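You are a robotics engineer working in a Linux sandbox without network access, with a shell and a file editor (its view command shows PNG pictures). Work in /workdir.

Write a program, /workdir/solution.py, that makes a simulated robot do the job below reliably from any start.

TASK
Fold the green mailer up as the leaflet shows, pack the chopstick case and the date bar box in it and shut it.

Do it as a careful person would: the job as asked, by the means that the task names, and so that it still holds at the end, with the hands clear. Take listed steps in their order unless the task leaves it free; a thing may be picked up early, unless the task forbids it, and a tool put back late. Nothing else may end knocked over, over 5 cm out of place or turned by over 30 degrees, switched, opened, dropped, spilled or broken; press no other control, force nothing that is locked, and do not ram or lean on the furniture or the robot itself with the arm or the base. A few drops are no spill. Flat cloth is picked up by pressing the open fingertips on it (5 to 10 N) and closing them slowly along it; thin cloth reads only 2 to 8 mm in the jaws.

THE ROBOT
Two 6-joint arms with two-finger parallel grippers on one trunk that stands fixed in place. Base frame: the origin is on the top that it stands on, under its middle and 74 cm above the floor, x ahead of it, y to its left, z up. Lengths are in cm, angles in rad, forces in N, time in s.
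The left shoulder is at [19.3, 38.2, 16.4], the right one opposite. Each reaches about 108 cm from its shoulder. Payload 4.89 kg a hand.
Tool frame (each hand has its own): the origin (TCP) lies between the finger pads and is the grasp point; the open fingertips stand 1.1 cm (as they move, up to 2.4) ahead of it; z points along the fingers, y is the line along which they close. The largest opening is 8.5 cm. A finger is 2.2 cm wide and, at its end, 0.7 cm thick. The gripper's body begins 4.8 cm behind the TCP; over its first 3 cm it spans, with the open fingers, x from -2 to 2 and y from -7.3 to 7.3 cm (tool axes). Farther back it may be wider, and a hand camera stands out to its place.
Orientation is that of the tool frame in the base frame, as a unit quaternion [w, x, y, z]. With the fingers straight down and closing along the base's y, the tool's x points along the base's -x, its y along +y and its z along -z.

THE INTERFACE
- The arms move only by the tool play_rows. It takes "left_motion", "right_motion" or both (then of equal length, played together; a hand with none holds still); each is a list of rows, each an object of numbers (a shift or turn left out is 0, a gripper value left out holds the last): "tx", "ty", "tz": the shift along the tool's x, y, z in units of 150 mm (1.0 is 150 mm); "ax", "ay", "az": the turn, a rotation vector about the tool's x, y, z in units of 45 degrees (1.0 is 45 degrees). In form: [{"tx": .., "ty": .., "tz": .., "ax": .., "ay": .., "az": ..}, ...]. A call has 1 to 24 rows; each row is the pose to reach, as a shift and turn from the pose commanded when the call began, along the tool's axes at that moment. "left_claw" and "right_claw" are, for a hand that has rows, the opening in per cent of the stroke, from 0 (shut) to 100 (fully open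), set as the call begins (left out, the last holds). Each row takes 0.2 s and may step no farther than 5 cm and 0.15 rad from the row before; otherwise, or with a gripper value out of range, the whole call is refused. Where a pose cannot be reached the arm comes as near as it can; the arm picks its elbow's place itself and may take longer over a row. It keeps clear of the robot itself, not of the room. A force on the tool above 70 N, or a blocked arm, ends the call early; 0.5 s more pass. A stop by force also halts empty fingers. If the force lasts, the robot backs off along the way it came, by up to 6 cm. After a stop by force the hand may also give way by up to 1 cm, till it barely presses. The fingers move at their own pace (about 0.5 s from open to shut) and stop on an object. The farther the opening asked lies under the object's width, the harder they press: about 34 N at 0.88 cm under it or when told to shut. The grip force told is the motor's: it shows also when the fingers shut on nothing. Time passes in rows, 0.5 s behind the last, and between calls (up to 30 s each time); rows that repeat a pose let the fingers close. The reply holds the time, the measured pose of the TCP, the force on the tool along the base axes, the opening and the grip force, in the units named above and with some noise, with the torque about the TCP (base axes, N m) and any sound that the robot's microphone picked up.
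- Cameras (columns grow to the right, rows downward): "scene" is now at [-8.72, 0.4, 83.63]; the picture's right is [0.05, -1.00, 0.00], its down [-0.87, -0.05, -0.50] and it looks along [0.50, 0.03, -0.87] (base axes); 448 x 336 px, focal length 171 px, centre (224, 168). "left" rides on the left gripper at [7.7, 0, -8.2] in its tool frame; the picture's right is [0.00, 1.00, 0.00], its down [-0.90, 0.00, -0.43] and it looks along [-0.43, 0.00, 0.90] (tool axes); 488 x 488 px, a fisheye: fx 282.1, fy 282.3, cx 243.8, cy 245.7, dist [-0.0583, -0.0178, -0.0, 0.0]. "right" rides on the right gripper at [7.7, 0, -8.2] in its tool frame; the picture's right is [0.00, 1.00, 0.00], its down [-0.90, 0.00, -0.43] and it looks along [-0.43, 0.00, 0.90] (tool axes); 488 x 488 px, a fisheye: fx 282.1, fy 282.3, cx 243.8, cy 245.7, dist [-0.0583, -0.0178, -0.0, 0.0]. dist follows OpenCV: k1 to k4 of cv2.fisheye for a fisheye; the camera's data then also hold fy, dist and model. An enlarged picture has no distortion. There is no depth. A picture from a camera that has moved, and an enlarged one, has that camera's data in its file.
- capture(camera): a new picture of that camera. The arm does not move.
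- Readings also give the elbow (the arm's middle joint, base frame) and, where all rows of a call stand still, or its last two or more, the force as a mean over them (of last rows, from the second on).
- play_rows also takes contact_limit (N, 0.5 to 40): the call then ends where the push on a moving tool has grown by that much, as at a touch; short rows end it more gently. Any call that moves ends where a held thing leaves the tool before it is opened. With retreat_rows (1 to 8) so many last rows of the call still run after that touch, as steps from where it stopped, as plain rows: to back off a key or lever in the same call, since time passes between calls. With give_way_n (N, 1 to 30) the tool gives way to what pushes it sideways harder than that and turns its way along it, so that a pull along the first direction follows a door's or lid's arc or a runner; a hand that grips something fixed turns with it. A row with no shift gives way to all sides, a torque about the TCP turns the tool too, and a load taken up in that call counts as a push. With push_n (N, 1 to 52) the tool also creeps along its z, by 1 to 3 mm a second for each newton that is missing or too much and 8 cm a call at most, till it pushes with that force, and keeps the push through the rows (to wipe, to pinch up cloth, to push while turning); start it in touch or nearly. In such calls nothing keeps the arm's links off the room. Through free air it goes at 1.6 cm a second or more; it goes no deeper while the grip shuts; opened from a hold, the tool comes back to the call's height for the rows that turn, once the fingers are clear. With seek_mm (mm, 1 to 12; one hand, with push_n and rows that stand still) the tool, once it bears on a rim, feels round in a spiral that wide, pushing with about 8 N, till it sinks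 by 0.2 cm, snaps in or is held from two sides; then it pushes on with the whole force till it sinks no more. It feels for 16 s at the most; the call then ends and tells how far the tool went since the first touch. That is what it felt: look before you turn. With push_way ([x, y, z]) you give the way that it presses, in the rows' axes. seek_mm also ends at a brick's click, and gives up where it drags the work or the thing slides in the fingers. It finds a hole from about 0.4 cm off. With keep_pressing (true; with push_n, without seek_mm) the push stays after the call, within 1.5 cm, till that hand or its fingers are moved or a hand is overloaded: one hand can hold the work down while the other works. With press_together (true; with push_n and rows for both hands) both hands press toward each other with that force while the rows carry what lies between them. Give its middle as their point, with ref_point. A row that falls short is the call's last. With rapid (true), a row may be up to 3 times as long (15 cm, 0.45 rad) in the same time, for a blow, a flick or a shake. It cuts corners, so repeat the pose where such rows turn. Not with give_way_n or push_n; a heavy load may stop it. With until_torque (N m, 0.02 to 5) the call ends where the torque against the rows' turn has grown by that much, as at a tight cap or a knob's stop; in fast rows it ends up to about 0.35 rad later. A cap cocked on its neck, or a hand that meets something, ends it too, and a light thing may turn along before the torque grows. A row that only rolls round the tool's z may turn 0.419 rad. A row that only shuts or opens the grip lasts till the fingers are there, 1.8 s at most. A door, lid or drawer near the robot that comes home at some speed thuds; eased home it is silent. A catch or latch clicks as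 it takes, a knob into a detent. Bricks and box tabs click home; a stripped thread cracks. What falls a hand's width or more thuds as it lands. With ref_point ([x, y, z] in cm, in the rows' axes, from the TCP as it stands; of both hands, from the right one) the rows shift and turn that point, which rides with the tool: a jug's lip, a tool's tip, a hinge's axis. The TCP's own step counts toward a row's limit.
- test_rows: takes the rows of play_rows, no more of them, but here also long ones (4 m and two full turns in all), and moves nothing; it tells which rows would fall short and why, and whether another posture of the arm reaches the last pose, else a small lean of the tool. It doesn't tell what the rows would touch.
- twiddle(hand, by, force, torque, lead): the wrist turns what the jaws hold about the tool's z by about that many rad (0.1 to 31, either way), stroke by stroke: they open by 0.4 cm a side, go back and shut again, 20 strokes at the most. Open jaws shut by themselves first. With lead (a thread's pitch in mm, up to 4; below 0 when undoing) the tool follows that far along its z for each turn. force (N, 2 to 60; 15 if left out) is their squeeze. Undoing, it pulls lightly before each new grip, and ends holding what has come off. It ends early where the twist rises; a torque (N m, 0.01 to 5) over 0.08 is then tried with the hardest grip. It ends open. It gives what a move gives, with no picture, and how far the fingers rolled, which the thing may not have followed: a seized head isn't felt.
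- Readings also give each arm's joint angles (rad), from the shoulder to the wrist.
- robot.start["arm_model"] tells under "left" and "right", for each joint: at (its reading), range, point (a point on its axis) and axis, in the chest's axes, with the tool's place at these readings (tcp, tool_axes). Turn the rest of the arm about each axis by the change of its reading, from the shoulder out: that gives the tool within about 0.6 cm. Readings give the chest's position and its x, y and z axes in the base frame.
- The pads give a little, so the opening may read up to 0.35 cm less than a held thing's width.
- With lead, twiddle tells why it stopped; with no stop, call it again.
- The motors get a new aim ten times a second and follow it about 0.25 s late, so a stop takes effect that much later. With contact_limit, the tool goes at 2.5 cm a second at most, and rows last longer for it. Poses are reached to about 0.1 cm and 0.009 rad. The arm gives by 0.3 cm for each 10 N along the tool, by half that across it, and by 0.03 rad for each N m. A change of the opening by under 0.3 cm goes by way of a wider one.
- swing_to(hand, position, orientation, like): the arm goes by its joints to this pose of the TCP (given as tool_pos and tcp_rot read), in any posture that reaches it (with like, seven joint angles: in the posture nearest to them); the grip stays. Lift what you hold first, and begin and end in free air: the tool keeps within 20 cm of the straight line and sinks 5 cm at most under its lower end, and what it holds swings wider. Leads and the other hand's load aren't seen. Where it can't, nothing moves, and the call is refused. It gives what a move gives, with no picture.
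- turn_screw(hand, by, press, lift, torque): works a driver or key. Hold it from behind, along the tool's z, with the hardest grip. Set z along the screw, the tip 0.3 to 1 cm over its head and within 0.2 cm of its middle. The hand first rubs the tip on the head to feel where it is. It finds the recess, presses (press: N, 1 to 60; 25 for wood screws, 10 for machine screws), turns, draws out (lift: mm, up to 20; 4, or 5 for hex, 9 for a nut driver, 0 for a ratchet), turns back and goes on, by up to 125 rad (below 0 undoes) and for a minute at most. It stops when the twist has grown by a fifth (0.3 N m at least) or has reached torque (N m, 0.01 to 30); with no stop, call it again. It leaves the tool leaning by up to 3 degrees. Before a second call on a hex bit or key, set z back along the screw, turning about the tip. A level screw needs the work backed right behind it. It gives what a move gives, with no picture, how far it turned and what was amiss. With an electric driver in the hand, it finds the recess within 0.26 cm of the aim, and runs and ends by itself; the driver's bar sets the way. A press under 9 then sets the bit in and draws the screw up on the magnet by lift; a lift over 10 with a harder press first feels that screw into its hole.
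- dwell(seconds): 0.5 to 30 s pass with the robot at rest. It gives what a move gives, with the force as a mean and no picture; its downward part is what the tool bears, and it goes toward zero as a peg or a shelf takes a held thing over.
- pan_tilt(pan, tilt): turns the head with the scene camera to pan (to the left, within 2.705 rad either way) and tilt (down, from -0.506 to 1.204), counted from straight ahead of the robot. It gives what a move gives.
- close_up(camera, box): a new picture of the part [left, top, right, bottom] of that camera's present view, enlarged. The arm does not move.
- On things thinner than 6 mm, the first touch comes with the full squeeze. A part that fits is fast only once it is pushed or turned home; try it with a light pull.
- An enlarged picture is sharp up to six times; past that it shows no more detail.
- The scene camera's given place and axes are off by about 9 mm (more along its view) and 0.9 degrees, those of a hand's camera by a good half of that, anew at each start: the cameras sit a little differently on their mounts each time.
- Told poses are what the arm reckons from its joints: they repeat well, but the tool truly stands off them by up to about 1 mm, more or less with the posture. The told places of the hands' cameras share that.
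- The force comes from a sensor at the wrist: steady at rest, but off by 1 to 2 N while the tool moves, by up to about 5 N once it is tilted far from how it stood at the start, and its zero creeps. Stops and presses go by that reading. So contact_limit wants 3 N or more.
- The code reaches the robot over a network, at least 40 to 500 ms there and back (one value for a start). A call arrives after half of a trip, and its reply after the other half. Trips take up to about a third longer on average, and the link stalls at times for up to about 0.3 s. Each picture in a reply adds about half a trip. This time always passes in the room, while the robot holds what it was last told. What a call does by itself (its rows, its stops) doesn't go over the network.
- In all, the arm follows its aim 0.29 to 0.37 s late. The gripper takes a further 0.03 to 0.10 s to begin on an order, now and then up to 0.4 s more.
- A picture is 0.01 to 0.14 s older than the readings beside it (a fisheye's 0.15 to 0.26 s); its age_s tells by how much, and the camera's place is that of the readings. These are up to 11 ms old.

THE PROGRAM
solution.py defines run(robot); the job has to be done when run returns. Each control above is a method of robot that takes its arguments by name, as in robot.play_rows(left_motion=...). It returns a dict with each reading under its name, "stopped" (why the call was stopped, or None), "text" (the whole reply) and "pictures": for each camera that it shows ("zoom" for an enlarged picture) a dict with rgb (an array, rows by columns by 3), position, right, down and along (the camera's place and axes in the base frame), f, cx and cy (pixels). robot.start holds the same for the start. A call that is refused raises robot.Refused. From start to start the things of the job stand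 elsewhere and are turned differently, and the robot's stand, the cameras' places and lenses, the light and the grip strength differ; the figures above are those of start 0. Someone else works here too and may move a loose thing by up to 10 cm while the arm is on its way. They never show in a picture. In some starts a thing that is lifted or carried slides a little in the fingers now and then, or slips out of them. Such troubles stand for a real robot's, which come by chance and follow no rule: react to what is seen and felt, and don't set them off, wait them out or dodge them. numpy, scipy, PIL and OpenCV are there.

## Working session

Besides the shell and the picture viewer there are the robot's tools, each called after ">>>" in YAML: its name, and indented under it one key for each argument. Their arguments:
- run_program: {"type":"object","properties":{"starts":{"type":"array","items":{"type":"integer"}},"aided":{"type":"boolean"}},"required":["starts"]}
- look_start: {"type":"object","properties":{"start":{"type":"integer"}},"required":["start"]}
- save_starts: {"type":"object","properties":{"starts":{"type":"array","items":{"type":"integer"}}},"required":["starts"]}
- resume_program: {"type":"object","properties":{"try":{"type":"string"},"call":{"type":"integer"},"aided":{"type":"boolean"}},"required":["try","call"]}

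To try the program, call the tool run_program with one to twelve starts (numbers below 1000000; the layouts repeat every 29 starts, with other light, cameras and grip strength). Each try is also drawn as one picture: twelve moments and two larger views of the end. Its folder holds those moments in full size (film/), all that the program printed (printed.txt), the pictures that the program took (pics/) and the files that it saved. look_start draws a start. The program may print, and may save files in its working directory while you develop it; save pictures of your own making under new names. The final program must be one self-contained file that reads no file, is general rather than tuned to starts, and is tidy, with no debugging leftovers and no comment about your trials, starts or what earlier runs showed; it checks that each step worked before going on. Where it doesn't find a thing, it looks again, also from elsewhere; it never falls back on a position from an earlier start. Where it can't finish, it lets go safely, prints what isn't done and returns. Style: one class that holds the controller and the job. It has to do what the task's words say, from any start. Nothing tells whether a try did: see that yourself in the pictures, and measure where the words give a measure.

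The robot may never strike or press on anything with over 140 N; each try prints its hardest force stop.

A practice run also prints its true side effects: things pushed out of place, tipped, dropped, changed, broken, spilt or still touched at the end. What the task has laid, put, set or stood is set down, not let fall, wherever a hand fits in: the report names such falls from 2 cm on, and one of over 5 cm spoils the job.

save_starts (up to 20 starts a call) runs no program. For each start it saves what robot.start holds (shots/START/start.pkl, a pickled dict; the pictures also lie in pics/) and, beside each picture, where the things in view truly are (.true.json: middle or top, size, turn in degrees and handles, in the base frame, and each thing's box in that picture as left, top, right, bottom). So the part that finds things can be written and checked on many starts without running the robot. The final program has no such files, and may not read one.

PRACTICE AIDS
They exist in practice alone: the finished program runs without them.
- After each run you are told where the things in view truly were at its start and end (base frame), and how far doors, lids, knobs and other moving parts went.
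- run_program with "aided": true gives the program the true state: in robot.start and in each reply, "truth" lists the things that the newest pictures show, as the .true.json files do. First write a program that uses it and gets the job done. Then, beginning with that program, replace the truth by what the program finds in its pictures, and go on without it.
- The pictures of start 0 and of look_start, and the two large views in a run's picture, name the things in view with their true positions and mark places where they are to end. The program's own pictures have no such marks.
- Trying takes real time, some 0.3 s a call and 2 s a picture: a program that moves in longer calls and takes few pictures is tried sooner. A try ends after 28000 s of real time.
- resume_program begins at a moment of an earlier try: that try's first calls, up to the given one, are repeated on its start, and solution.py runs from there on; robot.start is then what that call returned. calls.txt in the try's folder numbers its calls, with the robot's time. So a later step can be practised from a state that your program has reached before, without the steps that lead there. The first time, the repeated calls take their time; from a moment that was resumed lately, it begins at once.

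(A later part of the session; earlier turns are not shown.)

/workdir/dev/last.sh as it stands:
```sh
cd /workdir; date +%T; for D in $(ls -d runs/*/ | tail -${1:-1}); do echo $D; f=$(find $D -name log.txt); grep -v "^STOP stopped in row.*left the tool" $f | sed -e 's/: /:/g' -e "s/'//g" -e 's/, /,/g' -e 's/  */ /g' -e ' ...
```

```bash
cd /workdir; bash dev/last.sh 4 170
```

```text
19:11:08
runs/041_start17/
LOOK1 t=19 28.4 -8.7 64.0 err [-0.06 0.02]-0.0 ag 1.00 [(186,0),(237,0),(330,0)] 
ITEM2 t=25 yellow find 1.39 0.80 3.0 21.0 155 err -0.21 0.02 -0.6 [(46,0),(24,6),(17,0)]
 plan the date bar box left [0.91 -0.42 -0.] 25 0
ITEM3 t=32 yellow hover 0.87 3.2 20.9 156 err 0.01 -0.12 -0.0 [(27,4)]
gripped l [15.6 35.6 0.8] F [1. 0. 3.] w 4.6
set l [39.6 18.6 0.8] F [0. -0. 1.] w 4.6
ITEM4 t=49 yellow find 0.97 0.96 28.9 35.0 0 err 0.01 -0.03 0.1 [(24,1),(49,0),(0,0)]
 plan the date bar box left [1. 0. 0.] 25 0
ITEM5 t=54 red find 0.58 1.00 18.6 -42.3 93 err -0.19 -0.02 -0.2 [(0,0),(0,0),(42,0)]
 18 right hand would fall short:row 15,16,17,18 (row 15:the arm would meet the robots body; short by 3.6 cm and 0.0 rad; no clear posture reaches th
 18 right hand would fall short:row 15,16,17,18 (row 15:the arm would meet the robots body; short by 2.6 cm and 0.0 rad; no clear posture reaches th
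 18 right hand would fall short:row 15,16,17,18 (row 15:the arm would meet the robots body; short by 3.4 cm and 0.0 rad; no clear posture reaches th
 19 right hand would fall short:row 17,18,19 (row 17:the arm would meet the robots body; short by 0.8 cm and 0.0 rad; no clear posture reaches the la
 20 right hand would fall short:row 18,19,20 (row 18:the arm would meet the robots body; short by 1.0 cm and 0.0 rad; no clear posture reaches the la
 shove the chopstick case [0.39 -7.99 -0.]
shoved r [-34.8 -5.7 1.4] F [-1. -1. 0.] w 0.0
ITEM6 t=74 red find 0.60 1.00 18.8 -51.1 91 err -0.12 -0.15 -0.2 [(0,0),(0,0),(42,0)]
 18 right hand would fall short:row 16,17,18 (row 16:the arm would meet the robots body; short by 4.4 cm and 0.0 rad; no clear posture reaches the la
 18 right hand would fall short:row 14,15,16,17,18 (row 14:the arm would meet the robots body; short by 2.6 cm and 0.0 rad; no clear posture reache
 18 right hand would fall short:row 18 (row 18:the arm would meet the robots body; short by 0.4 cm and 0.0 rad; no clear posture reaches the last pose 
 18 right hand would fall short:row 16,17,18 (row 16:the arm would meet the robots body; short by 3.6 cm and 0.0 rad; no clear posture reaches the la
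 18 right hand would fall short:row 14,15,16,17,18 (row 14:the arm would meet the robots body; short by 0.8 cm and 0.0 rad; no clear posture reache
 shove the chopstick case [-0.15 11. 0.]
shoved r [-39.6 -8.1 1.3] F [-2. -0. 1.] w 0.0
ITEM7 t=96 red find 0.81 1.00 18.0 -40.0 95 err -0.18 -0.12 -0.2 [(0,0),(0,0),(42,0)]
 18 right hand would fall short:row 12,13,14,15,16,17,18 (row 12:the arm would meet the robots body; short by 2.7 cm and 0.0 rad; no clear postur
 18 right hand would fall short:row 14,15,16,17,18 (row 14:the arm would meet the robots body; short by 1.9 cm and 0.0 rad; no clear posture reache
 18 right hand would fall short:row 14,15,16,17,18 (row 14:the arm would meet the robots body; short by 2.2 cm and 0.0 rad; no clear posture reache
 20 right hand would fall short:row 18,19,20 (row 18:the arm would meet the robots body; short by 0.7 cm and 0.0 rad; no clear posture reaches the la
 18 right hand would fall short:row 15,16,17,18 (row 15:the arm would meet the robots body; short by 3.5 cm and 0.0 rad; no clear posture reaches th
 20 right hand would fall short:row 18,19,20 (row 18:the arm would meet the robots body; short by 0.6 cm and 0.0 rad; no clear posture reaches the la
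 shove the chopstick case [0.67 -7.97 -0.]
shoved r [-33. -4.1 1.4] F [-1. -0. 1.] w 0.0
ITEM8 t=116 red find 0.67 1.00 18.6 -48.6 93 err -0.15 -0.13 -0.0 [(0,0),(0,0),(44,0)]
 18 right hand would fall short:row 15,16,17,18 (row 15:the arm would meet the robots body; short by 1.5 cm and 0.0 rad; no clear posture reaches th
 18 right hand would fall short:row 16,17,18 (row 16:the arm would meet the robots body; short by 2.5 cm and 0.0 rad; no clear posture reaches the la
 18 right hand would fall short:row 15,16,17,18 (row 15:the arm would meet the robots body; short by 1.0 cm and 0.0 rad; no clear posture reaches th
 20 right hand would fall short:row 16,17,18,19,20 (row 16:the arm would meet the robots body; short by 2.2 cm and 0.0 rad; no clear posture reache
 shove the chopstick case [-0.42 7.99 0.]
shoved r [-40.2 -8.3 1.3] F [-2. 0. 0.] w 0.0
ITEM9 t=137 red find 0.76 1.00 17.8 -40.6 95 err -0.10 -0.10 -0.6 [(0,0),(0,0),(42,0)]
 18 right hand would fall short:row 14,15,16,17,18 (row 14:the arm would meet the robots body; short by 2.4 cm and 0.0 rad; no clear posture reache
 18 right hand would fall short:row 14,15,16,17,18 (row 14:the arm would meet the robots body; short by 1.8 cm and 0.0 rad; no clear posture reache
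 18 right hand would fall short:row 14,15,16,17,18 (row 14:the arm would meet the robots body; short by 2.4 cm and 0.0 rad; no clear posture reache
 18 right hand would fall short:row 15,16,17,18 (row 15:the arm would meet the robots body; short by 3.1 cm and 0.0 rad; no clear posture reaches th
 20 right hand would fall short:row 18,19,20 (row 18:the arm would meet the robots body; short by 1.1 cm and 0.0 rad; no clear posture reaches the la
 20 right hand would fall short:row 18,19,20 (row 18:the arm would meet the robots body; short by 1.1 cm and 0.0 rad; no clear posture reaches the la
 shove the chopstick case [0.76 -7.96 -0.]
shoved r [-33.5 -4.2 1.4] F [-1. 0. 1.] w 0.0
ITEM10 t=157 red find 0.80 1.00 18.4 -49.2 93 err -0.12 -0.12 0.4 [(0,0),(0,0),(43,0)]
 18 right hand would fall short:row 15,16,17,18 (row 15:the arm would meet the robots body; short by 2.8 cm and 0.0 rad; no clear posture reaches th
 17 right hand would fall short:row 15,16,17 (row 15:the arm would meet the robots body; short by 1.8 cm and 0.0 rad; no clear posture reaches the la
 18 right hand would fall short:row 15,16,17,18 (row 15:the arm would meet the robots body; short by 0.6 cm and 0.0 rad; no clear posture reaches th
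 20 right hand would fall short:row 16,17,18,19,20 (row 16:the arm would meet the robots body; short by 3.1 cm and 0.0 rad; no clear posture reache
 shove the chopstick case [-0.48 7.99 0.]
shoved r [-40.8 -8.4 1.3] F [-2. -1. 1.] w 0.0
FAILED RuntimeError(the chopstick case could not be taken) [main:1210,ready:711]
 l [46.6 11.2 21.9] F [0. 1. 2.] w 0.0
 r [-37.8 -16.3 6.4] F [-1. 1. 1.] w 0.0
 t=175 err [-0.06 0.02]-0.0 
134 175.4 s capture
runs/041_start18/
LOOK1 t=20 28.5 -6.3 125.1 err [0.02 0.1]0.1 ag 1.00 [(204,0),(240,0),(353,0)] 
ITEM2 t=26 yellow find 1.38 1.00 14.1 24.1 -3 err -0.12 -0.11 -0.2 [(28,0),(36,0),(0,0)]
 12 left hand would fall short:row 11,12 (row 11:the arm would meet the robots body; short by 3.3 cm and 0.0 rad; no clear posture reaches the last po
 plan the date bar box left [1. -0.06 0.] 25 1
ITEM3 t=34 yellow hover 0.96 14.1 24.2 -3 err -0.07 0.05 -0.2 [(24,1)]
gripped l [32.1 -7.5 0.8] F [1. -1. -1.] w 4.61
set l [32.4 -25.8 0.9] F [1. -2. -1.] w 4.61
ITEM4 t=51 yellow find 1.71 0.97 28.8 35.1 0 err -0.32 0.08 0.3 [(32,1),(49,0),(0,0)]
 plan the date bar box left [1. 0.01 0.] 25 0
ITEM5 t=57 red find 1.24 1.00 34.0 -60.2 36 err 0.13 -0.14 0.6 [(15,0),(0,0),(42,0)]
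 plan the chopstick case right [0.81 0.58 0.] 25 0
LOOK6 t=68 28.4 -6.4 125.0 err [0.03 0.17]0.0 ag 0.99 [(385,2),(172,1),(198,1)] 
SAVE a t=70.9
LOOK7 t=77 28.5 -6.3 125.0 err [0.04 0.13]-0.0 ag 0.99 [(298,2),(196,0)] 
pried off 0.01 twist 10 r [2.5 -11.1 5.7] F [-1. -10. 8.] w 0.0
 t=111 err [0.1 0.]0.0 tilt 1 
base up r [-4.1 3.2 16.4] F [0. -3. 1.] w 0.29
 t=123 err [0.1 -4.8]0.0 tilt 75 front:16 back:75 
base 0 r [-4. -6.4 4.1] F [1. 0. 3.] w 0.29
 t=142 err [0.1 0.]0.0 back:30 
V r [-4. -2.7 13.] F [1. -1. -1.] w 0.32
 l [12.6 7.3 15.9] F [-2. 2. 1.] w 0.0
 t=149 err [0. -2.3]1.0 tilt 38 front:52 back:126 lid:7 
FAILED RuntimeError(the front wall is not in the jaws) [main:1211,erect:1094,raise_back:866,must_pinch:803,must:256]
 l [18. -16.5 16.6] F [0. 0. 0.] w 0.0
 r [-4. -6.4 4.1] F [0. 0. 0.] w 0.0
 t=169 err [0.8 12.5]47.0 front:44 back:68 
96 169.2 s capture
runs/041_start19/
LOOK1 t=17 25.4 5.9 95.9 err [-0.07 -0.07]-0.1 ag 1.00 [(250,0),(202,0),(348,0)] 
ITEM2 t=22 yellow find 1.22 0.98 6.5 26.4 21 err -0.00 -0.13 1.1 [(21,0),(43,1),(0,0)]
 12 left hand would fall short:row 9,10,11,12 (row 9:the arm would meet the robots body; short by 4.0 cm and 0.0 rad; no clear posture reaches the l
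 12 left hand would fall short:row 9,10,11,12 (row 9:the arm would meet the robots body; short by 2.3 cm and 0.0 rad; no clear posture reaches the l
 shove the date bar box [13.06 5.04 0.]
shoved l [24.8 9.2 1.3] F [0. 0. 2.] w 0.0
ITEM3 t=46 yellow find 1.03 1.00 20.0 32.0 25 err 0.03 -0.22 -0.3 [(13,0),(47,0),(0,0)]
 10 left hand would fall short:row 8,9,10 (row 8:the arm would meet the robots body; short by 2.1 cm and 0.0 rad; no clear posture reaches the last p
 10 left hand would fall short:row 8,9,10 (row 8:the arm would meet the robots body; short by 0.5 cm and 0.0 rad; no clear posture reaches the last p
 10 left hand would fall short:row 8,9,10 (row 8:the arm would meet the robots body; short by 3.0 cm and 0.0 rad; no clear posture reaches the last p
 plan the date bar box left [0.91 0.42 0.] 40 1
ITEM4 t=52 yellow hover 1.00 20.1 32.2 25 err 0.13 -0.01 -0.3 [(35,0)]
gripped l [27.4 0.6 1.] F [-0. 1. 2.] w 4.6
set l [33.3 -9.2 1.1] F [-1. 1. 1.] w 4.6
ITEM5 t=67 yellow find 1.50 0.96 28.9 39.7 -0 err 0.13 -0.26 -0.3 [(25,1),(49,0),(0,0)]
 plan the date bar box left [1. -0.01 0.] 25 0
ITEM6 t=72 red find 1.29 1.00 21.9 -34.4 121 err -0.19 0.01 -0.1 [(25,0),(0,0),(42,0)]
 14 right hand would fall short:row 11,12,13,14 (row 11:the arm would meet the robots body; short by 0.6 cm and 0.0 rad; no clear posture reaches th
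 22 right hand would fall short:row 19,20,21,22 (row 19:the arm would meet the robots body; short by 3.0 cm and 0.0 rad; another posture of the arm 
 13 right hand would fall short:row 11,12,13 (row 11:the arm would meet the robots body; short by 2.0 cm and 0.0 rad; no clear posture reaches the la
 22 right hand would fall short:row 20,21,22 (row 20:the arm would meet the robots body; short by 3.7 cm and 0.0 rad; another posture of the arm reac
 13 right hand would fall short:row 11,12,13 (row 11:the arm would meet the robots body; short by 3.0 cm and 0.0 rad; no clear posture reaches the la
 13 right hand would fall short:row 12,13 (row 12:the arm would meet the robots body; short by 1.8 cm and 0.0 rad; no clear posture reaches the last p
 plan the chopstick case right [0.51 -0.86 -0.] 50 1
ITEM7 t=78 red hover 1.00 22.0 -34.5 121 err -0.13 -0.14 -0.3 [(26,0)]
gripped r [-43.4 5.9 1.2] F [-4. 0. 1.] w 3.4
set r [-41.5 -3.2 1.2] F [-3. -1. 1.] w 3.4
ITEM8 t=94 red find 0.97 1.00 28.9 -35.1 0 err -0.04 -0.10 0.0 [(38,0),(0,0),(60,0)]
 plan the chopstick case right [1. 0. 0.] 25 0
LOOK9 t=103 26.5 5.5 90.8 err [-0.13 -0.04]-0.2 ag 0.97 [(379,0),(151,4),(217,0)] 
SAVE a t=104.6
LOOK10 t=110 26.6 5.5 90.8 err [-0.03 -0.06]-0.2 ag 1.00 [(288,0),(214,0)] 
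pried off -0.01 twist 0 r [2.4 -11. 5.8] F [-4. -9. 7.] w 0.0
 t=137 err [-0.1 -0.]0.0 tilt 1 
base up r [-4. 3.2 16.5] F [-1. -2. -0.] w 0.28
 t=150 err [-0.1 -4.8]0.0 tilt 75 front:16 back:75 
base 0 r [-4.1 -6.4 4.1] F [-1. 2. 5.] w 0.28
 t=168 err [-0.1 -0.1]0.0 back:30 
V r [-4.1 -2.7 12.9] F [1. -1. -2.] w 0.33
 l [12.6 7.3 15.9] F [1. 0. -1.] w 0.0
 t=174 err [-0.1 -2.3]1.0 tilt 38 front:53 back:126 lid:7 
over r [-6. -3.2 4.] F [-1. -7. 4.] w 0.0
 t=208 err [-0. -0.]0.0 front:139 back:66 fe+:-8 fe-:-8 
LOOK11 t=228 30.0 -0.1 89.8 err [-0.1 0.03]-0.2 ag 0.98 [(182,0),(253,4),(133,2)] front:86/ back:66/ 
ear r [-5.9 4.6 1.8] F [-2. -2. -1.] w 0.0
 t=241 err [-0.1 0.03]-0.2 front:82 back:37 be-:150 
ear r [-6. -4.5 1.8] F [-0. 2. -0.] w 0.0
 t=254 err [-0.1 0.03]-0.2 front:75 back:48 fe-:159 
LOOK12 t=261 30.1 -0.2 89.5 err [-0.21 -0.09]-0.5 ag 0.95 [(227,1),(116,6)] front:79/75 back:48/48 fe-:100/91 be-:96/86 
ear l [6. 4.5 1.9] F [0. -2. -1.] w 0.0
 t=281 err [-0.01 -0.08]-1.5 front:75 back:30 be+:146 fe-:91 be-:85 
ear l [6. -4.4 1.7] F [1. -0. -2.] w 0.0
 t=295 err [-0.01 -0.08]-1.5 front:74 back:39 fe+:162 be+:83 fe-:91 be-:85 
LOOK13 t=304 29.9 -0.3 90.6 err [-0.07 0.06]-0.4 ag 0.99 [(233,2),(134,0)] front:78/74 back:39/39 fe+:102/93 be+:91/83 fe-:100/91 be-:94/85 
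pried off 0.02 twist 0 l [22.1 -0. 5.7] F [7. 1. 9.] w 0.0
pried off 0.12 twist 0 l [15.1 0. 6.2] F [2. -1. 2.] w 0.0
outer l [11.8 -1. 6.3] F [2. -2. 0.] w 0.0
 t=333 err [0.06 0.06]-0.4 fe+:93 be+:103 o+:88 t+:10 i+:81 fe-:91 be-:85 
LOOK14 t=352 29.8 -0.3 91.7 err [-0.05 0.02]-0.3 ag 1.00 [(251,0),(80,0),(165,0)] front:85/82 back:39/ fe+:102/93 be+:88/83 o+:47/46 i+:88/83 fe-:99/91 be-:94/85 
ear up r [-10. 2.5 0.5] F [-3. 2. 23.] w 0.28
 t=363 err [-0.06 -0.18]-0.3 back:88 fe+:93 i+:83 fe-:91 be-:90 
down l [8.3 2.7 3.7] F [-1. -0. 2.] w 4.88
 t=376 err [-0.06 -0.18]-0.3 fe+:89 o+:88 t+:15 i+:120 fe-:91 be-:90 
shut l [10. 2.7 3.5] F [-5. -1. -1.] w 0.93
 t=382 err [-0.06 -0.18]-0.3 fe+:90 o+:90 t+:57 i+:122 fe-:91 be-:90 
pushed l [10.1 2.7 3.] F [1. 2. 16.] w 0.93
pushed l [10. 2.6 2.5] F [3. 3. 19.] w 1.0
pushed l [10. 2.5 2.3] F [1. 4. 30.] w 1.05
 !! heard click,click
pushed l [10. 2.5 2.1] F [2. 6. 40.] w 1.0
eased click,click l [10. 2.6 2.3] F [1. 1. 17.] w 1.0
 t=401 err [-0.06 -0.18]-1.3 fe+:90 o+:90 t+:89 fe-:91 be-:89 
LOOK15 t=407 29.6 -0.3 93.0 err [-0.11 0.08]0.0 ag 0.98 [(125,2),(146,0)] fe+:102/90 fe-:103/91 be-:96/86 
pried off -0.15 twist 0 r [-22.2 -0. 5.7] F [-7. 2. 8.] w 0.0
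pried off 0.05 twist 0 r [-15.1 0. 6.3] F [-4. 2. 3.] w 0.0
outer r [-11.7 -1. 6.3] F [-2. 0. -0.] w 0.0
 t=439 err [-0.01 0.08]0.0 fe+:90 fe-:91 o-:88 t-:11 i-:89 
down r [-8.3 2.7 3.6] F [-1. 0. 2.] w 4.92
 t=456 err [-0.01 0.08]0.0 fe+:90 fe-:89 o-:88 i-:120 
shut r [-10. 2.7 3.5] F [1. -0. -1.] w 0.93
 t=462 err [-0.01 0.08]0.0 fe+:90 fe-:90 o-:90 t-:57 i-:123 
pushed r [-10. 2.7 2.7] F [-3. 1. 8.] w 1.05
pushed r [-10. 2.6 2.5] F [-4. 4. 19.] w 0.95
 !! heard click,click
pushed r [-10. 2.5 2.3] F [-4. 4. 25.] w 1.0
eased click,click r [-10. 2.5 2.3] F [-3. 2. 17.] w 1.0
 t=474 err [0.09 0.07]0.0 fe+:90 o+:90 fe-:90 o-:90 t-:81 i-:98 
LOOK16 t=491 29.7 -0.4 92.6 err [-0.13 -0.]-0.4 ag 0.96 [(93,2),(102,4),(157,0)] lid:3/-0 fe+:102/90 o+:90/90 fe-:103/90 o-:90/90 t-:88/80 i-:92/99 
SAVE b t=492.8
ITEM17 t=496 yellow find 1.21 0.93 28.8 39.9 -0 err -0.01 -0.12 -0.4 [(28,2),(49,0),(0,0)]
 plan the date bar box left [1. -0.01 0.] 25 0
ITEM18 t=502 yellow hover 0.86 29.0 40.0 -1 err 0.19 -0.04 -0.7 [(19,3)]
gripped l [40.5 -1.2 0.8] F [-1. -0. 1.] w 4.6
LOOK19 t=512 30.6 -0.4 92.6 err [-0.14 -0.88]-0.4 ag 0.99 [(109,1)] front:97/85 back:82/88 fe+:102/90 fe-:103/90 i-:92/99 
set l [0.1 -0.5 1.1] F [-1. -1. 1.] w 4.6
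 t=519 err [-0.31 -0.17]1.6 front:85 back:88 fe+:90 fe-:90 t-:80 i-:99 d [-0. -0.7 1.3] 0
before l [0. -4.4 1.2] F [0. 0. -0.] w 0.0
shoved l [0.1 -0.1 1.1] F [-1. -1. -0.] w 0.0
 t=532 err [-0.31 -0.17]1.6 front:85 back:88 fe+:90 fe-:90 t-:80 i-:99 d [0.1 3.4 1.3] 0
ITEM20 t=539 red find 1.07 1.00 28.9 -35.1 -0 err -0.02 -0.06 -0.1 [(37,0),(0,0),(60,0)]
 plan the chopstick case right [1. -0. 0.] 25 0
ITEM21 t=544 red hover 1.00 28.9 -35.0 0 err 0.02 -0.02 0.3 [(28,0)]
gripped r [-34.6 3.3 0.8] F [-1. -0. 1.] w 3.4
LOOK22 t=554 31.3 -0.3 90.7 err [-0.19 -0.89]-0.3 ag 0.99 [(112,1)] front:97/85 back:82/88 fe+:102/90 fe-:103/90 be-:95/90 t-:87/80 i-:92/99 d [-0.2 4.1 1.3] 2
set r [-0. -1.5 1.3] F [-0. 1. 1.] w 3.4
 t=562 err [-0.09 -0.49]-1.3 front:84 back:88 fe+:90 fe-:90 be-:90 t-:80 i-:99 c [-0. -1.6 1.3] 0 d [-0.3 4.3 1.3] 1
LOOK23 t=573 30.7 -0.4 92.3 err [-0.17 0.08]0.3 ag 0.97 [(98,3),(79,0),(143,1)] fe+:102/90 fe-:103/90 be-:95/90 t-:87/80 i-:92/99 c [-0. -2.2 1.3] -1 d [-0.1 3.7 1.3] 0
SAVE c t=574.3
flap over r [-4. 5.2 19.1] F [-4. -4. 4.] w 0.28
 t=592 err [0. -0.04]0.0 flap:99 fe+:90 t-:80 i-:99 c [-0.1 -2.1 1.3] 0 d [-0.3 3.7 1.3] -1
LOOK24 t=608 34.8 -0.1 89.7 err [-0.14 0.17]-0.3 ag 1.00 [(125,0),(111,0),(124,0)] lid:-2/1 flap:61/55 fe+:102/90 fe-:103/90 t-:86/80 i-:92/99 c [0.1 -2.3 1.3] 0 d [-0.2 
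wings in l [8.9 2.7 14.2] F [-1. -1. 4.] w 0.33
 r [-8.9 2.7 14.2] F [-3. -0. 1.] w 0.33
 t=629 err [0.06 0.07]0.7 lid:10 flap:55 fe+:90 w+:95 fe-:90 w-:96 t-:80 i-:99 c [-0.2 -2.5 1.3] -1 d [-0.3 3.6 1.3] 0
lid down l [9. -1.4 9.3] F [-0. 4. 8.] w 0.28
 r [-9. -1.4 9.1] F [-4. -2. 2.] w 0.28
 t=634 err [-0. -0.3]0.0 lid:53 flap:55 fe+:90 w+:93 fe-:90 w-:94 t-:79 i-:100 c [-0.2 -2.3 1.3] -2 d [-0.3 4. 1.3] -1
LOOK25 t=650 30.1 -0.1 90.1 err [-0.14 0.11]0.1 ag 1.00 [(110,0),(95,0),(95,0)] front:91/84 lid:34/36 flap:58/55 fe+:102/90 w+:82/87 fe-:103/90 w-:83/87 t-:86/79 i-:92/10
flap r [-0. -1.8 12.1] F [1. -3. 2.] w 5.08
 t=663 err [-0.14 -0.29]0.1 front:84 lid:47 flap:107 fe+:90 w+:88 fe-:90 w-:88 t-:79 i-:100 c [-0.2 -2.4 1.3] -2
tucked r [-0. -3. 8.5] F [-2. -3. 3.] w 5.05
 t=666 err [-0.14 -0.29]0.1 front:84 lid:68 flap:108 fe+:90 w+:89 fe-:90 w-:89 t-:79 i-:100 c [-0.2 -2.4 1.3] -2
press r [0. -6.4 7.6] F [0. 0. 4.] w 5.0
 t=671 err [-0.04 1.61]0.1 front:84 lid:87 flap:92 fe+:90 w+:89 fe-:90 w-:89 t-:79 i-:100 c [-0.2 -4.2 1.3] -1
press r [0. -6.5 7.2] F [2. 1. 4.] w 5.0
 t=672 err [-0.04 1.61]0.1 front:84 lid:89 flap:90 fe+:90 w+:88 fe-:90 w-:88 t-:79 i-:102 c [-0.2 -4.2 1.3] -1
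press r [0. -6.4 6.8] F [-0. 1. 6.] w 5.05
 t=673 err [-0.04 1.61]0.1 front:84 lid:91 flap:88 fe+:90 w+:88 i+:96 fe-:90 w-:88 t-:78 i-:102 c [-0.2 -4.2 1.3] -1
press r [0. -6.3 6.6] F [-0. 4. 13.] w 5.15
 t=674 err [-0.04 1.61]0.1 front:84 lid:91 flap:88 fe+:90 w+:88 i+:96 fe-:90 w-:88 t-:78 i-:102 c [-0.2 -4.2 1.3] -1
LOOK26 t=687 31.7 -0.3 90.4 err [-0.18 -0.04]0.4 ag 1.00 [(74,0),(80,0),(130,0)] lid:90/91 flap:89/88 fe+:102/90 w+:82/88 fe-:103/90 t-:86/78 i-:92/102 c [-0. -2.6 1.3] -
END t=687
423 687.5 s capture
runs/041_start7/
LOOK1 t=18 21.0 -7.8 55.0 err [-0.07 0.04]0.0 ag 0.98 [(180,1),(260,0),(380,0)] 
ITEM2 t=23 yellow find 1.02 0.56 1.1 28.2 3 err -0.69 0.09 0.3 [(36,0),(15,12),(1,0)]
ITEM3 t=26 yellow find 1.71 1.00 1.9 28.1 3 err 0.11 0.02 -0.0 [(21,0),(36,0),(34,0)]
 13 left hand would fall short:row 10,11,12,13 (row 10:the arm would meet the robots body; short by 3.7 cm and 0.0 rad; no clear posture reaches the
 shove the date bar box [13.98 0.73 0.]
shoved l [14.5 42.2 2.8] F [-0. 1. 3.] w 0.0
ITEM4 t=44 yellow find 0.31 0.20 -3.5 26.3 4 err -0.13 0.27 1.4 [(41,0),(5,20),(14,0)]
ITEM5 t=47 yellow find 1.53 1.00 -3.5 26.1 3 err -0.06 0.14 0.0 [(36,0),(22,0),(33,0)]
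 14 left hand would fall short:row 10,11,12,13,14 (row 10:the arm would meet the robots body; short by 3.0 cm and 0.0 rad; no clear posture reaches
 shove the date bar box [13.98 0.74 0.]
shoved l [18.9 33.6 1.3] F [-0. 3. 2.] w 0.0
ITEM6 t=73 yellow find 1.11 1.00 11.0 27.0 5 err -0.25 0.02 -0.3 [(19,0),(36,0),(0,0)]
 11 left hand would fall short:row 9,10,11 (row 9:the arm would meet the robots body; short by 4.7 cm and 0.0 rad; no clear posture reaches the last 
 11 left hand would fall short:row 9,10,11 (row 9:the arm would meet the robots body; short by 1.3 cm and 0.0 rad; no clear posture reaches the last 
 plan the date bar box left [1. 0.08 0.] 50 1
ITEM7 t=79 yellow hover 1.00 11.4 27.2 5 err 0.18 0.17 -0.3 [(41,0)]
gripped l [24.3 26.4 1.1] F [-3. 3. -3.] w 4.6
set l [40.7 16.3 1.2] F [-4. 3. -3.] w 4.6
ITEM8 t=93 yellow find 1.76 1.00 28.7 35.0 0 err -0.03 0.12 0.0 [(36,0),(49,0),(0,0)]
 plan the date bar box left [1. 0. 0.] 25 0
ITEM9 t=98 red find 1.91 1.00 26.9 -36.7 98 err -0.10 -0.12 0.3 [(42,0),(0,0),(42,0)]
 18 right hand would fall short:row 17,18 (row 17:the arm would meet the robots body; short by 1.8 cm and 0.0 rad; no clear posture reaches the last p
 16 right hand would fall short:row 12,13,14,15,16 (row 12:the arm would meet the robots body; short by 3.2 cm and 0.017 rad; no clear posture reac
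 plan the chopstick case right [-0.14 0.99 0.] 25 1
ITEM10 t=105 red hover 1.00 26.9 -36.6 98 err -0.05 -0.00 0.2 [(27,0)]
gripped r [-17.4 -18.8 0.8] F [-0. 0. 1.] w 3.4
set r [-15.5 -25.3 0.9] F [-1. 0. -1.] w 3.4
ITEM11 t=122 red find 1.22 1.00 29.1 -35.1 0 err -0.03 -0.12 0.0 [(42,0),(0,0),(63,0)]
 plan the chopstick case right [1. 0. 0.] 25 0
LOOK12 t=132 21.0 -7.8 55.1 err [-0.07 0.06]0.1 ag 0.98 [(368,2),(154,3),(174,0)] 
SAVE a t=134.2
LOOK13 t=140 21.0 -7.8 55.1 err [-0.06 0.06]0.1 ag 0.91 [(267,26),(171,0)] 
pried off 0.07 twist 0 r [2.5 -11. 5.8] F [-5. -11. 10.] w 0.0
 t=168 err [0.1 -0.1]0.0 tilt 1 
base up r [-4. 3.3 16.4] F [-4. -2. 2.] w 0.28
 t=179 err [0. -4.8]0.0 tilt 75 front:16 back:75 
base 0 r [-4.1 -6.4 4.1] F [-0. 1. 3.] w 0.28
 t=197 err [0.1 -0.1]0.0 back:30 
V r [-4. -2.6 13.] F [0. -1. -1.] w 0.32
 l [12.6 7.3 15.9] F [1. -0. 2.] w 0.0
 t=202 err [0. -2.4]1.0 tilt 37 front:53 back:126 lid:7 w+:4 
over r [-6.1 -3.2 4.] F [-1. -7. 5.] w 0.0
 t=235 err [0.1 0.]0.0 front:139 fe+:-8 fe-:-8 
LOOK14 t=254 30.0 -0.1 89.9 err [0.04 0.03]-0.1 ag 0.98 [(179,4),(245,2),(142,2)] front:86/ back:65/ 
ear r [-6. 4.7 1.8] F [-2. -1. -1.] w 0.0
 t=266 err [0.04 0.03]-0.1 back:37 be-:151 
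ear r [-6. -4.5 1.8] F [-1. 2. 0.] w 0.0
 t=279 err [0.04 0.03]-0.1 front:74 back:48 fe-:160 
LOOK15 t=287 30.0 -0.1 89.7 err [0. -0.04]-0.3 ag 0.93 [(221,16),(136,0)] front:79/74 back:48/48 fe-:102/92 be-:101/86 
ear l [5.9 4.7 1.9] F [0. -0. -1.] w 0.0
 t=302 err [0.1 -0.04]-1.3 front:74 back:37 be+:148 fe-:92 be-:86 
ear l [5.9 -4.5 1.9] F [2. -1. 1.] w 0.0
 t=315 err [0.1 -0.04]-1.3 front:74 fe+:161 fe-:92 be-:86 
LOOK16 t=323 29.9 -0.1 90.5 err [0.08 0.07]-0.5 ag 0.98 [(232,5),(140,0)] front:79/74 back:48/48 fe+:109/92 be+:95/85 fe-:102/92 be-:100/86 
pried off -0.08 twist 0 l [22. -0. 5.7] F [6. 1. 6.] w 0.0
pried off 0.06 twist 0 l [15.1 0.1 6.3] F [3. -0. 1.] w 0.0
outer l [11.7 -0.9 6.4] F [2. -1. 0.] w 0.0
 t=353 err [0.07 0.07]-0.5 front:74 fe+:92 be+:108 o+:88 t+:9 i+:76 fe-:92 be-:86 
LOOK17 t=370 29.8 -0.2 91.7 err [0.04 0.05]-0.3 ag 0.99 [(245,0),(81,0),(190,2)] front:85/82 back:50/ fe+:109/92 be+:96/85 o+:47/47 i+:88/83 fe-:103/92 be-:103/86 
ear up r [-10. 2.4 0.5] F [-4. -2. 20.] w 0.32
 t=380 err [-0.06 -0.25]-1.3 back:89 fe+:92 i+:83 fe-:92 be-:89 
down l [8.4 2.7 3.6] F [-1. 1. 0.] w 4.97
 t=393 err [-0.06 -0.25]-1.3 fe+:89 be+:89 o+:88 t+:15 i+:120 fe-:92 be-:89 
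shut l [10. 2.6 3.6] F [-5. 0. -4.] w 0.92
 t=399 err [-0.06 -0.25]-0.3 fe+:90 be+:90 o+:90 t+:57 i+:123 fe-:92 be-:89 
pushed l [10.1 2.6 2.8] F [1. 4. 5.] w 0.99
pushed l [10.1 2.6 2.6] F [-0. 3. 15.] w 0.97
pushed l [10.1 2.5 2.4] F [5. 7. 24.] w 0.97
 !! heard click,click
pushed l [10.1 2.5 2.2] F [4. 6. 40.] w 0.97
eased click,click l [10.1 2.5 2.3] F [4. 2. 14.] w 0.97
 t=412 err [-0.06 -0.25]-1.3 fe+:90 be+:90 o+:90 t+:86 i+:94 fe-:92 be-:89 
LOOK18 t=418 29.5 -0.1 93.4 err [-0.02 0.13]0.4 ag 0.99 [(140,1),(156,1)] fe+:109/90 be+:95/90 fe-:107/92 be-:106/86 
pried off 0.02 twist 0 r [-22.1 0. 5.6] F [-6. 1. 7.] w 0.0
pried off 0.02 twist 0 r [-15.1 0.1 6.3] F [-3. 1. 1.] w 0.0
outer r [-11.8 -0.9 6.5] F [-2. 1. 0.] w 0.0
 t=449 err [-0.06 0.13]0.4 fe+:90 be+:90 fe-:92 o-:88 t-:12 i-:89 
down r [-8.3 2.8 3.7] F [0. 1. 2.] w 4.97
 t=464 err [-0.06 0.03]0.4 fe+:90 be+:90 fe-:89 o-:87 i-:120 
shut r [-10. 2.7 3.6] F [5. -1. -3.] w 0.92
 t=470 err [0.04 0.12]0.4 fe+:90 be+:90 fe-:90 o-:90 t-:56 i-:123 
pushed r [-10. 2.7 2.8] F [-1. 1. 6.] w 0.99
pushed r [-10. 2.7 2.6] F [-1. 2. 14.] w 0.97
 !! heard click,click
pushed r [-10.1 2.6 2.3] F [-5. 6. 26.] w 0.97
eased click,click r [-10.1 2.6 2.3] F [-2. 2. 16.] w 0.97
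 t=481 err [0.04 0.02]0.4 fe+:90 fe-:90 o-:90 t-:82 i-:99 
LOOK19 t=497 29.4 -0.1 92.6 err [0.16 0.13]-0.4 ag 1.00 [(106,0),(87,0),(155,0)] lid:-1/-0 fe+:109/90 o+:91/90 fe-:106/90 o-:90/90 t-:87/81 i-:92/99 
SAVE b t=499.3
ITEM20 t=503 yellow find 1.75 1.00 28.7 35.0 -0 err 0.00 0.11 -0.1 [(36,0),(49,0),(0,0)]
 plan the date bar box left [1. -0. 0.] 25 0
ITEM21 t=508 yellow hover 1.00 28.7 35.0 -0 err 0.02 0.12 -0.4 [(25,0)]
gripped l [35.1 -0.9 1.] F [-1. 2. -1.] w 4.6
LOOK22 t=518 30.1 0.1 92.7 err [0.25 -0.59]-0.3 ag 0.99 [(111,1)] front:95/85 fe+:109/90 be+:95/90 fe-:106/90 i-:92/99 
set l [0.1 -0.5 1.5] F [-0. -0. -1.] w 4.6
 t=526 err [0.16 -0.19]0.7 front:85 fe+:90 be+:90 fe-:90 t-:81 i-:99 d [0.3 -0.7 1.3] 0
before l [0. -4.4 1.2] F [-1. -0. -1.] w 0.0
shoved l [0.1 -0.1 1.2] F [-1. -1. -1.] w 0.0
 t=539 err [0.06 -0.19]0.7 front:85 fe+:90 be+:90 fe-:90 t-:81 i-:99 d [0.3 3.3 1.3] 0
ITEM23 t=546 red find 1.19 1.00 29.1 -35.1 0 err -0.00 -0.12 0.2 [(42,0),(0,0),(63,0)]
 plan the chopstick case right [1. 0. 0.] 25 0
ITEM24 t=551 red hover 0.84 29.1 -35.0 -0 err -0.03 -0.03 -0.1 [(27,5)]
gripped r [-35. 2.7 0.8] F [0. 0. 1.] w 3.4
LOOK25 t=561 30.5 0.2 92.2 err [0.17 -0.64]0.2 ag 0.99 [(112,1)] front:95/85 fe+:109/90 fe-:106/90 be-:106/90 t-:86/81 i-:92/99 d [0.1 3.7 1.3] 0
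set r [0. -1.5 2.1] F [-0. 1. -1.] w 3.4
 t=569 err [0.28 -0.35]0.2 front:84 fe+:90 fe-:90 be-:90 t-:81 i-:99 c [-0.1 -1.8 1.3] 0 d [0.2 4.2 1.3] -1
LOOK26 t=580 30.1 0.1 92.6 err [0.17 0.09]0.6 ag 1.00 [(111,0),(69,0),(157,0)] fe+:109/90 fe-:106/90 be-:106/90 t-:86/81 i-:92/99 c [0. -2.2 1.3] 0 d [0.3 3.8 1.3] -1
SAVE c t=581.5
flap over r [-4. 5.2 19.1] F [-3. -3. -1.] w 0.28
 t=599 err [-0. 0.06]0.0 front:84 flap:100 fe+:90 i+:96 t-:81 i-:99 c [0.2 -2.2 1.3] 0 d [0.5 3.7 1.3] -1
LOOK27 t=616 35.2 0.1 90.1 err [0.1 0.14]0.1 ag 1.00 [(124,0),(100,0),(130,0)] lid:-1/-1 flap:72/56 fe+:109/90 fe-:106/90 t-:86/80 i-:92/99 c [0.1 -2.2 1.3] 0 d [0.4 3.7 
wings in l [8.9 2.7 14.1] F [0. 4. -1.] w 0.28
 r [-8.9 2.7 14.1] F [-3. 1. 1.] w 0.28
 t=637 err [-0.1 0.04]-0.9 lid:9 flap:56 fe+:90 w+:97 i+:96 fe-:90 w-:95 t-:80 i-:99 c [0.3 -2.7 1.3] 0 d [0.6 3.7 1.3] 0
lid down l [9.1 -1.4 9.2] F [-0. 6. -3.] w 0.28
 r [-9. -1.4 9.2] F [-2. -2. 8.] w 0.28
 t=642 err [-0.1 -0.2]-1.0 lid:53 flap:56 fe+:90 w+:95 i+:97 fe-:90 w-:93 t-:80 i-:99 c [0.3 -2.5 1.3] 1 d [0.6 3.9 1.4] 0
LOOK28 t=658 30.2 0.3 90.8 err [0.17 0.09]-0.2 ag 1.00 [(104,0),(82,0),(95,0)] front:90/84 lid:34/36 flap:58/56 fe+:109/90 w+:84/87 fe-:106/90 w-:89/87 t-:85/80 i-:92/99 
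flap r [0. -1.8 12.1] F [-0. -3. 3.] w 5.04
 t=671 err [0.17 -0.31]-0.2 front:84 lid:48 flap:106 fe+:90 i+:97 fe-:90 t-:80 i-:99 c [-0. -2.4 1.3] 0
tucked r [0. -3.1 8.5] F [-1. -2. 2.] w 5.04
 t=674 err [0.17 -0.31]-0.2 front:84 lid:69 flap:107 fe+:90 w+:89 i+:97 fe-:90 t-:80 i-:99 c [-0. -2.5 1.3] 0
press r [0. -6.5 7.6] F [-0. 1. 4.] w 4.99
 t=679 err [-0.01 1.6]1.8 front:84 lid:87 flap:92 fe+:90 w+:89 t+:82 i+:98 fe-:90 t-:80 i-:100 c [0.1 -4.3 1.3] -1
press r [0. -6.5 7.1] F [-0. 1. 4.] w 4.99
 t=680 err [-0.01 1.6]1.8 front:84 lid:90 flap:90 fe+:90 t+:82 i+:98 fe-:90 t-:79 i-:101 c [0.1 -4.3 1.3] -1
press r [0. -6.5 6.8] F [-1. 1. 6.] w 4.99
 t=681 err [-0.01 1.6]1.8 front:84 lid:91 flap:88 fe+:90 t+:82 i+:99 fe-:90 t-:79 i-:102 c [0.1 -4.3 1.3] -1
press r [0. -6.5 6.6] F [-2. 3. 13.] w 5.08
 t=682 err [-0.01 1.6]1.8 front:84 lid:91 flap:88 fe+:90 t+:82 i+:99 fe-:90 t-:79 i-:102 c [0.1 -4.3 1.3] -1
LOOK29 t=695 31.8 0.3 89.2 err [0.02 -0.01]0.2 ag 0.90 [(68,0),(70,8),(133,0)] lid:90/91 flap:90/88 fe+:109/90 t+:87/82 i+:92/99 fe-:106/90 t-:85/79 i-:92/102 c [0.1 -2.7
END t=695
426 695.7 s capture
```

```bash
cd /workdir; for d in runs/041*; do echo $d; ls -la --time-style=full-iso $d | awk '{print $7,$9}' | cut -c1-8,19- | tr '\n' ' '; echo; ls $d/pics | wc -l; done; ls -la --time-style=full-iso runs/041_start19/pics | sed -n '4,6p;$p'; df -h . | tail -1
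```

```text
runs/041_start17
  18:43:22 . 18:38:35 .. 00:00:00 calls.txt 18:43:22 film 00:00:00 film.png 18:39:17 item02.pkl 18:39:24 item03.pkl 18:39:52 item04.pkl 18:40:04 item05.pkl 18:40:35 item06.pkl 18:41:09 item07.pkl 18:41:43 item08.pkl 18:42:12 item09.pkl 18:42:42 item10.pkl 18:43:03 log.txt 18:39:09 look01.pkl 18:43:03 pics 18:38:32 printed.txt 18:38:32 solution.py 
74
runs/041_start18
  18:44:09 . 18:38:35 .. 00:00:00 calls.txt 18:44:09 film 00:00:00 film.png 18:39:24 item02.pkl 18:39:31 item03.pkl 18:40:04 item04.pkl 18:40:15 item05.pkl 18:43:50 log.txt 18:39:14 look01.pkl 18:40:31 look06.pkl 18:40:44 look07.pkl 18:43:50 pics 18:38:36 printed.txt 18:38:35 solution.py 18:40:33 state_a.txt 
62
runs/041_start19
  18:58:25 . 18:38:35 .. 00:00:00 calls.txt 18:58:25 film 00:00:00 film.png 18:39:13 item02.pkl 18:39:47 item03.pkl 18:39:56 item04.pkl 18:40:22 item05.pkl 18:40:30 item06.pkl 18:40:40 item07.pkl 18:41:04 item08.pkl 18:53:13 item17.pkl 18:53:19 item18.pkl 18:54:05 item20.pkl 18:54:11 item21.pkl 18:57:34 log.txt 18:39:05 look01.pkl 18:41:18 look09.pkl 18:41:31 look10.pkl 18:45:23 look11.pkl 18:46:18 look12.pkl 18:47:29 look13.pkl 18:49:03 look14.pkl 18:50:49 look15.pkl 18:53:05 look16.pkl 18:53:31 look19.pkl 18:54:22 look22.pkl 18:54:45 look23.pkl 18:55:39 look24.pkl 18:56:30 look25.pkl 18:57:34 look26.pkl 18:57:34 pics 18:38:32 printed.txt 18:38:31 solution.py 18:41:19 state_a.txt 18:53:07 state_b.txt 18:54:46 state_c.txt 
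200
runs/041_start7
  18:59:40 . 18:38:35 .. 00:00:00 calls.txt 18:59:40 film 00:00:00 film.png 18:39:18 item02.pkl 18:39:24 item03.pkl 18:39:52 item04.pkl 18:40:00 item05.pkl 18:40:45 item06.pkl 18:40:54 item07.pkl 18:41:16 item08.pkl 18:41:26 item09.pkl 18:41:36 item10.pkl 18:42:05 item11.pkl 18:53:39 item20.pkl 18:53:45 item21.pkl 18:54:35 item23.pkl 18:54:41 item24.pkl 18:58:24 log.txt 18:39:10 look01.pkl 18:42:20 look12.pkl 18:42:30 look13.pkl 18:46:15 look14.pkl 18:47:13 look15.pkl 18:48:19 look16.pkl 18:49:46 look17.pkl 18:51:16 look18.pkl 18:53:30 look19.pkl 18:53:57 look22.pkl 18:54:52 look25.pkl 18:55:17 look26.pkl 18:56:07 look27.pkl 18:57:02 look28.pkl 18:58:24 look29.pkl 18:58:24 pics 18:38:32 printed.txt 18:38:31 solution.py 18:42:21 state_a.txt 18:53:31 state_b.txt 18:55:19 state_c.txt 
218
-rw-r--r-- 1 agent agent    263 1970-01-01 00:00:00.000000000 +0000 000_left.json
-rw-r--r-- 1 agent agent 256607 1970-01-01 00:00:00.000000000 +0000 000_left.png
-rw-r--r-- 1 agent agent    266 1970-01-01 00:00:00.000000000 +0000 000_right.json
-rw-r--r-- 1 agent agent 278856 1970-01-01 00:00:00.000000000 +0000 462_right.png
/dev/vda        252G  2.3G   79G   3% /
```

View /workdir/runs/041_start19/film.png

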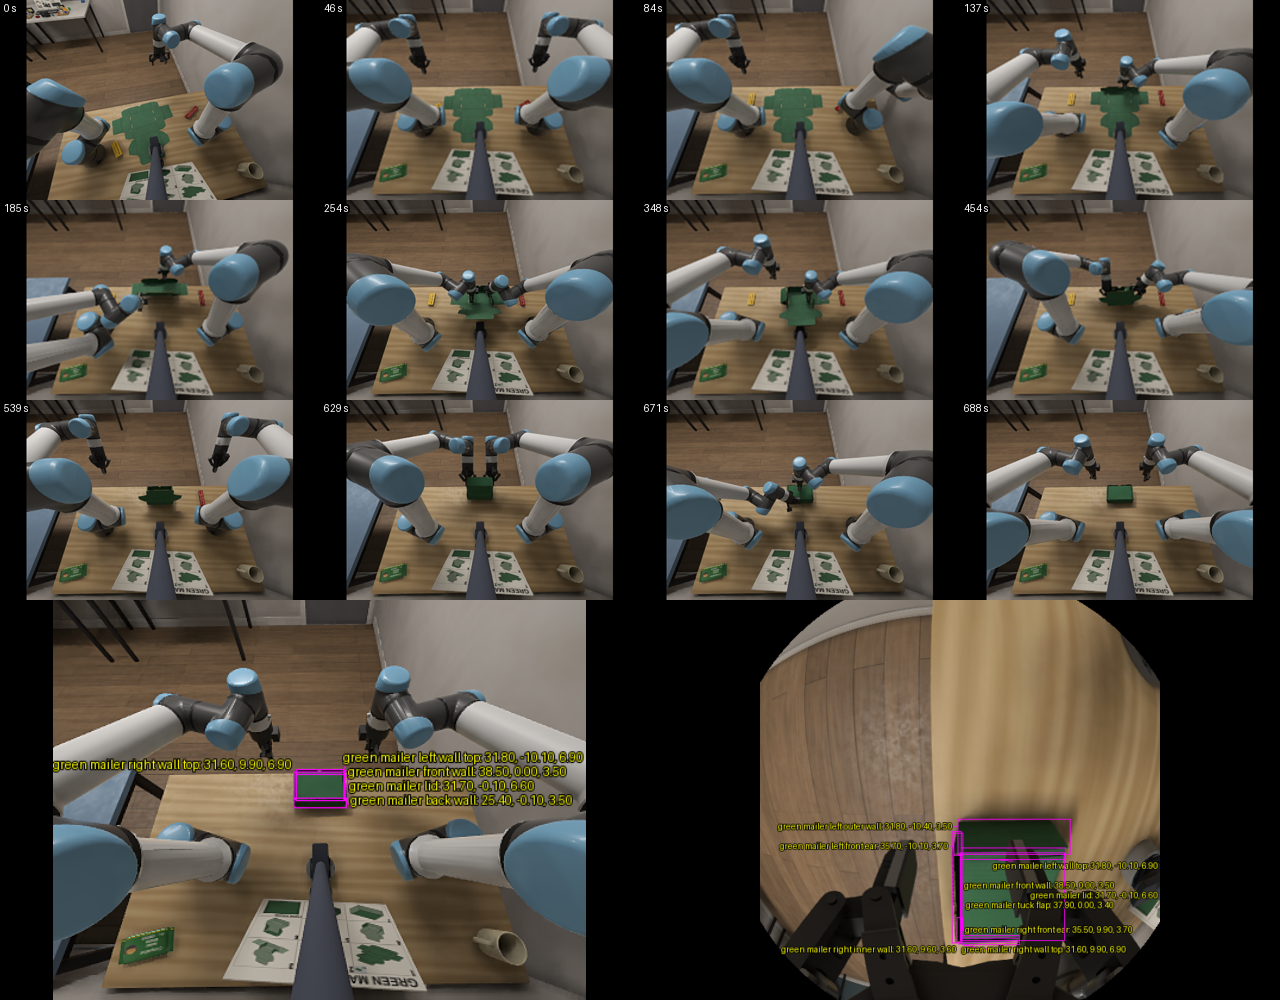

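View /workdir/runs/041_start18/film.png

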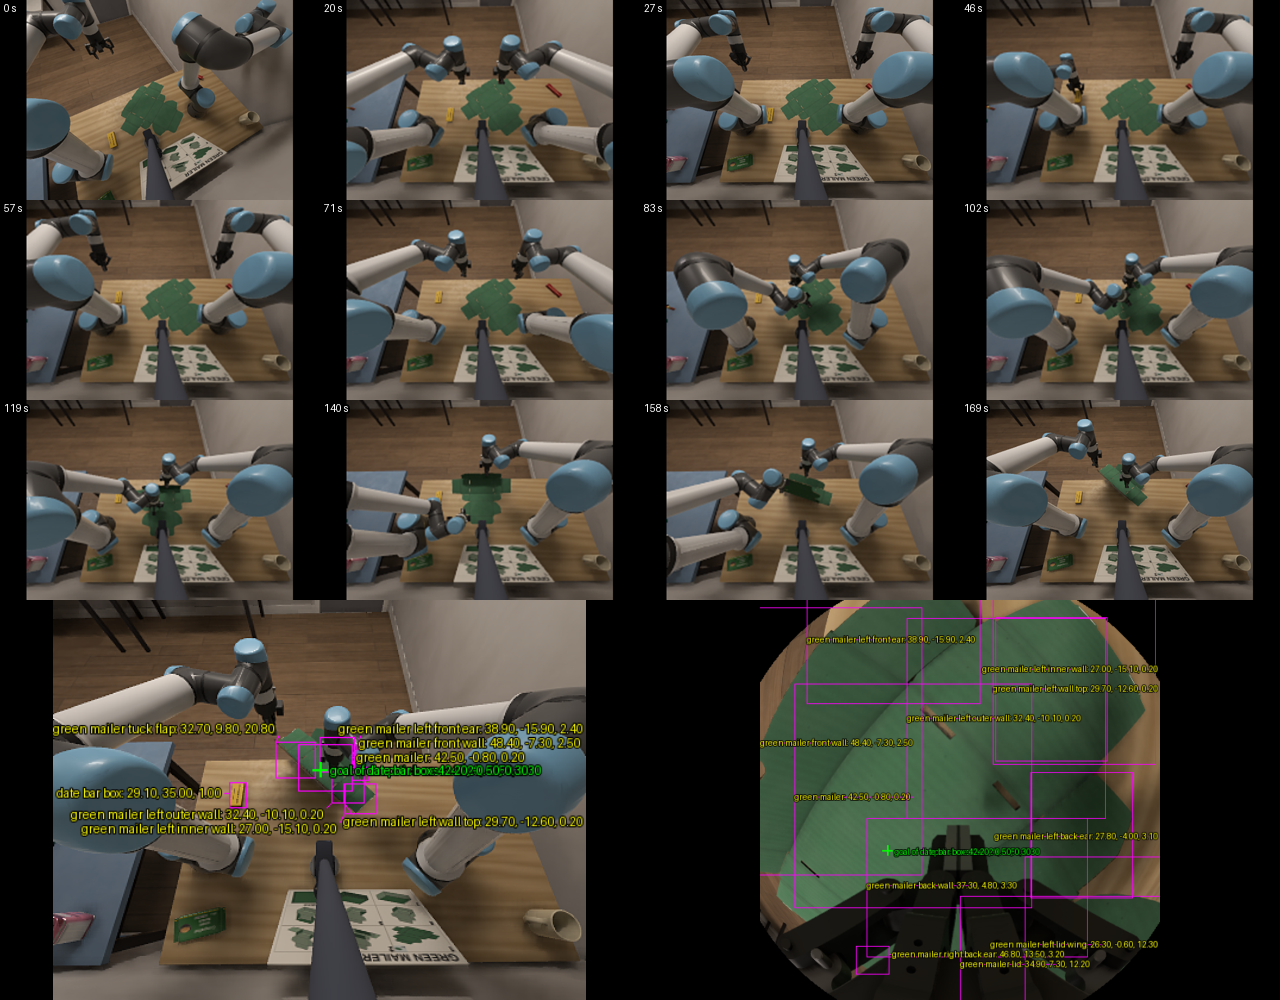

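```bash
cd /workdir; ls runs/041_start18/film; sed -n 84,96p runs/041_start18/calls.txt | cut -c1-200; grep -n "STOP" runs/041_start18/log.txt | cut -c1-200; grep -c STOP runs/041_start19/log.txt runs/041_start7/log.txt; grep STOP runs/041_start19/log.txt | head
```

```text
00_0s.png
01_20s.png
02_27s.png
03_46s.png
04_57s.png
05_71s.png
06_83s.png
07_102s.png
08_119s.png
09_140s.png
10_158s.png
11_169s.png
84 142.4 s capture
85 144.1 s play_rows
86 148.6 s play_rows
87 148.8 s capture
88 155.7 s dwell
89 158.0 s play_rows
90 159.3 s play_rows
91 161.4 s play_rows
92 163.1 s play_rows
93 165.2 s play_rows
94 167.9 s play_rows
95 169.0 s play_rows
96 169.2 s capture
16:STOP stopped in row 3 (left hand): the held thing left the tool; the commanded pose is now the measured one
20:STOP stopped in row 3 (left hand): the held thing left the tool; the commanded pose is now the measured one
26:STOP stopped in row 8 (right hand): the held thing left the tool; the commanded pose is now the measured one
runs/041_start19/log.txt:14
runs/041_start7/log.txt:7
STOP stopped in row 3 (left hand): the held thing left the tool; the commanded pose is now the measured one
STOP stopped in row 3 (left hand): the held thing left the tool; the commanded pose is now the measured one
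STOP stopped in row 3 (left hand): the held thing left the tool; the commanded pose is now the measured one
STOP stopped in row 3 (left hand): the held thing left the tool; the commanded pose is now the measured one
STOP stopped in row 3 (right hand): the held thing left the tool; the commanded pose is now the measured one
STOP stopped in row 3 (left hand): the held thing left the tool; the commanded pose is now the measured one
STOP stopped in row 3 (left hand): the held thing left the tool; the commanded pose is now the measured one
STOP stopped in row 3 (left hand): the held thing left the tool; the commanded pose is now the measured one
STOP stopped in row 2 (left hand): the held thing left the tool; the commanded pose is now the measured one
STOP stopped in row 1 (left hand): the held thing left the tool; the commanded pose is now the measured one
```

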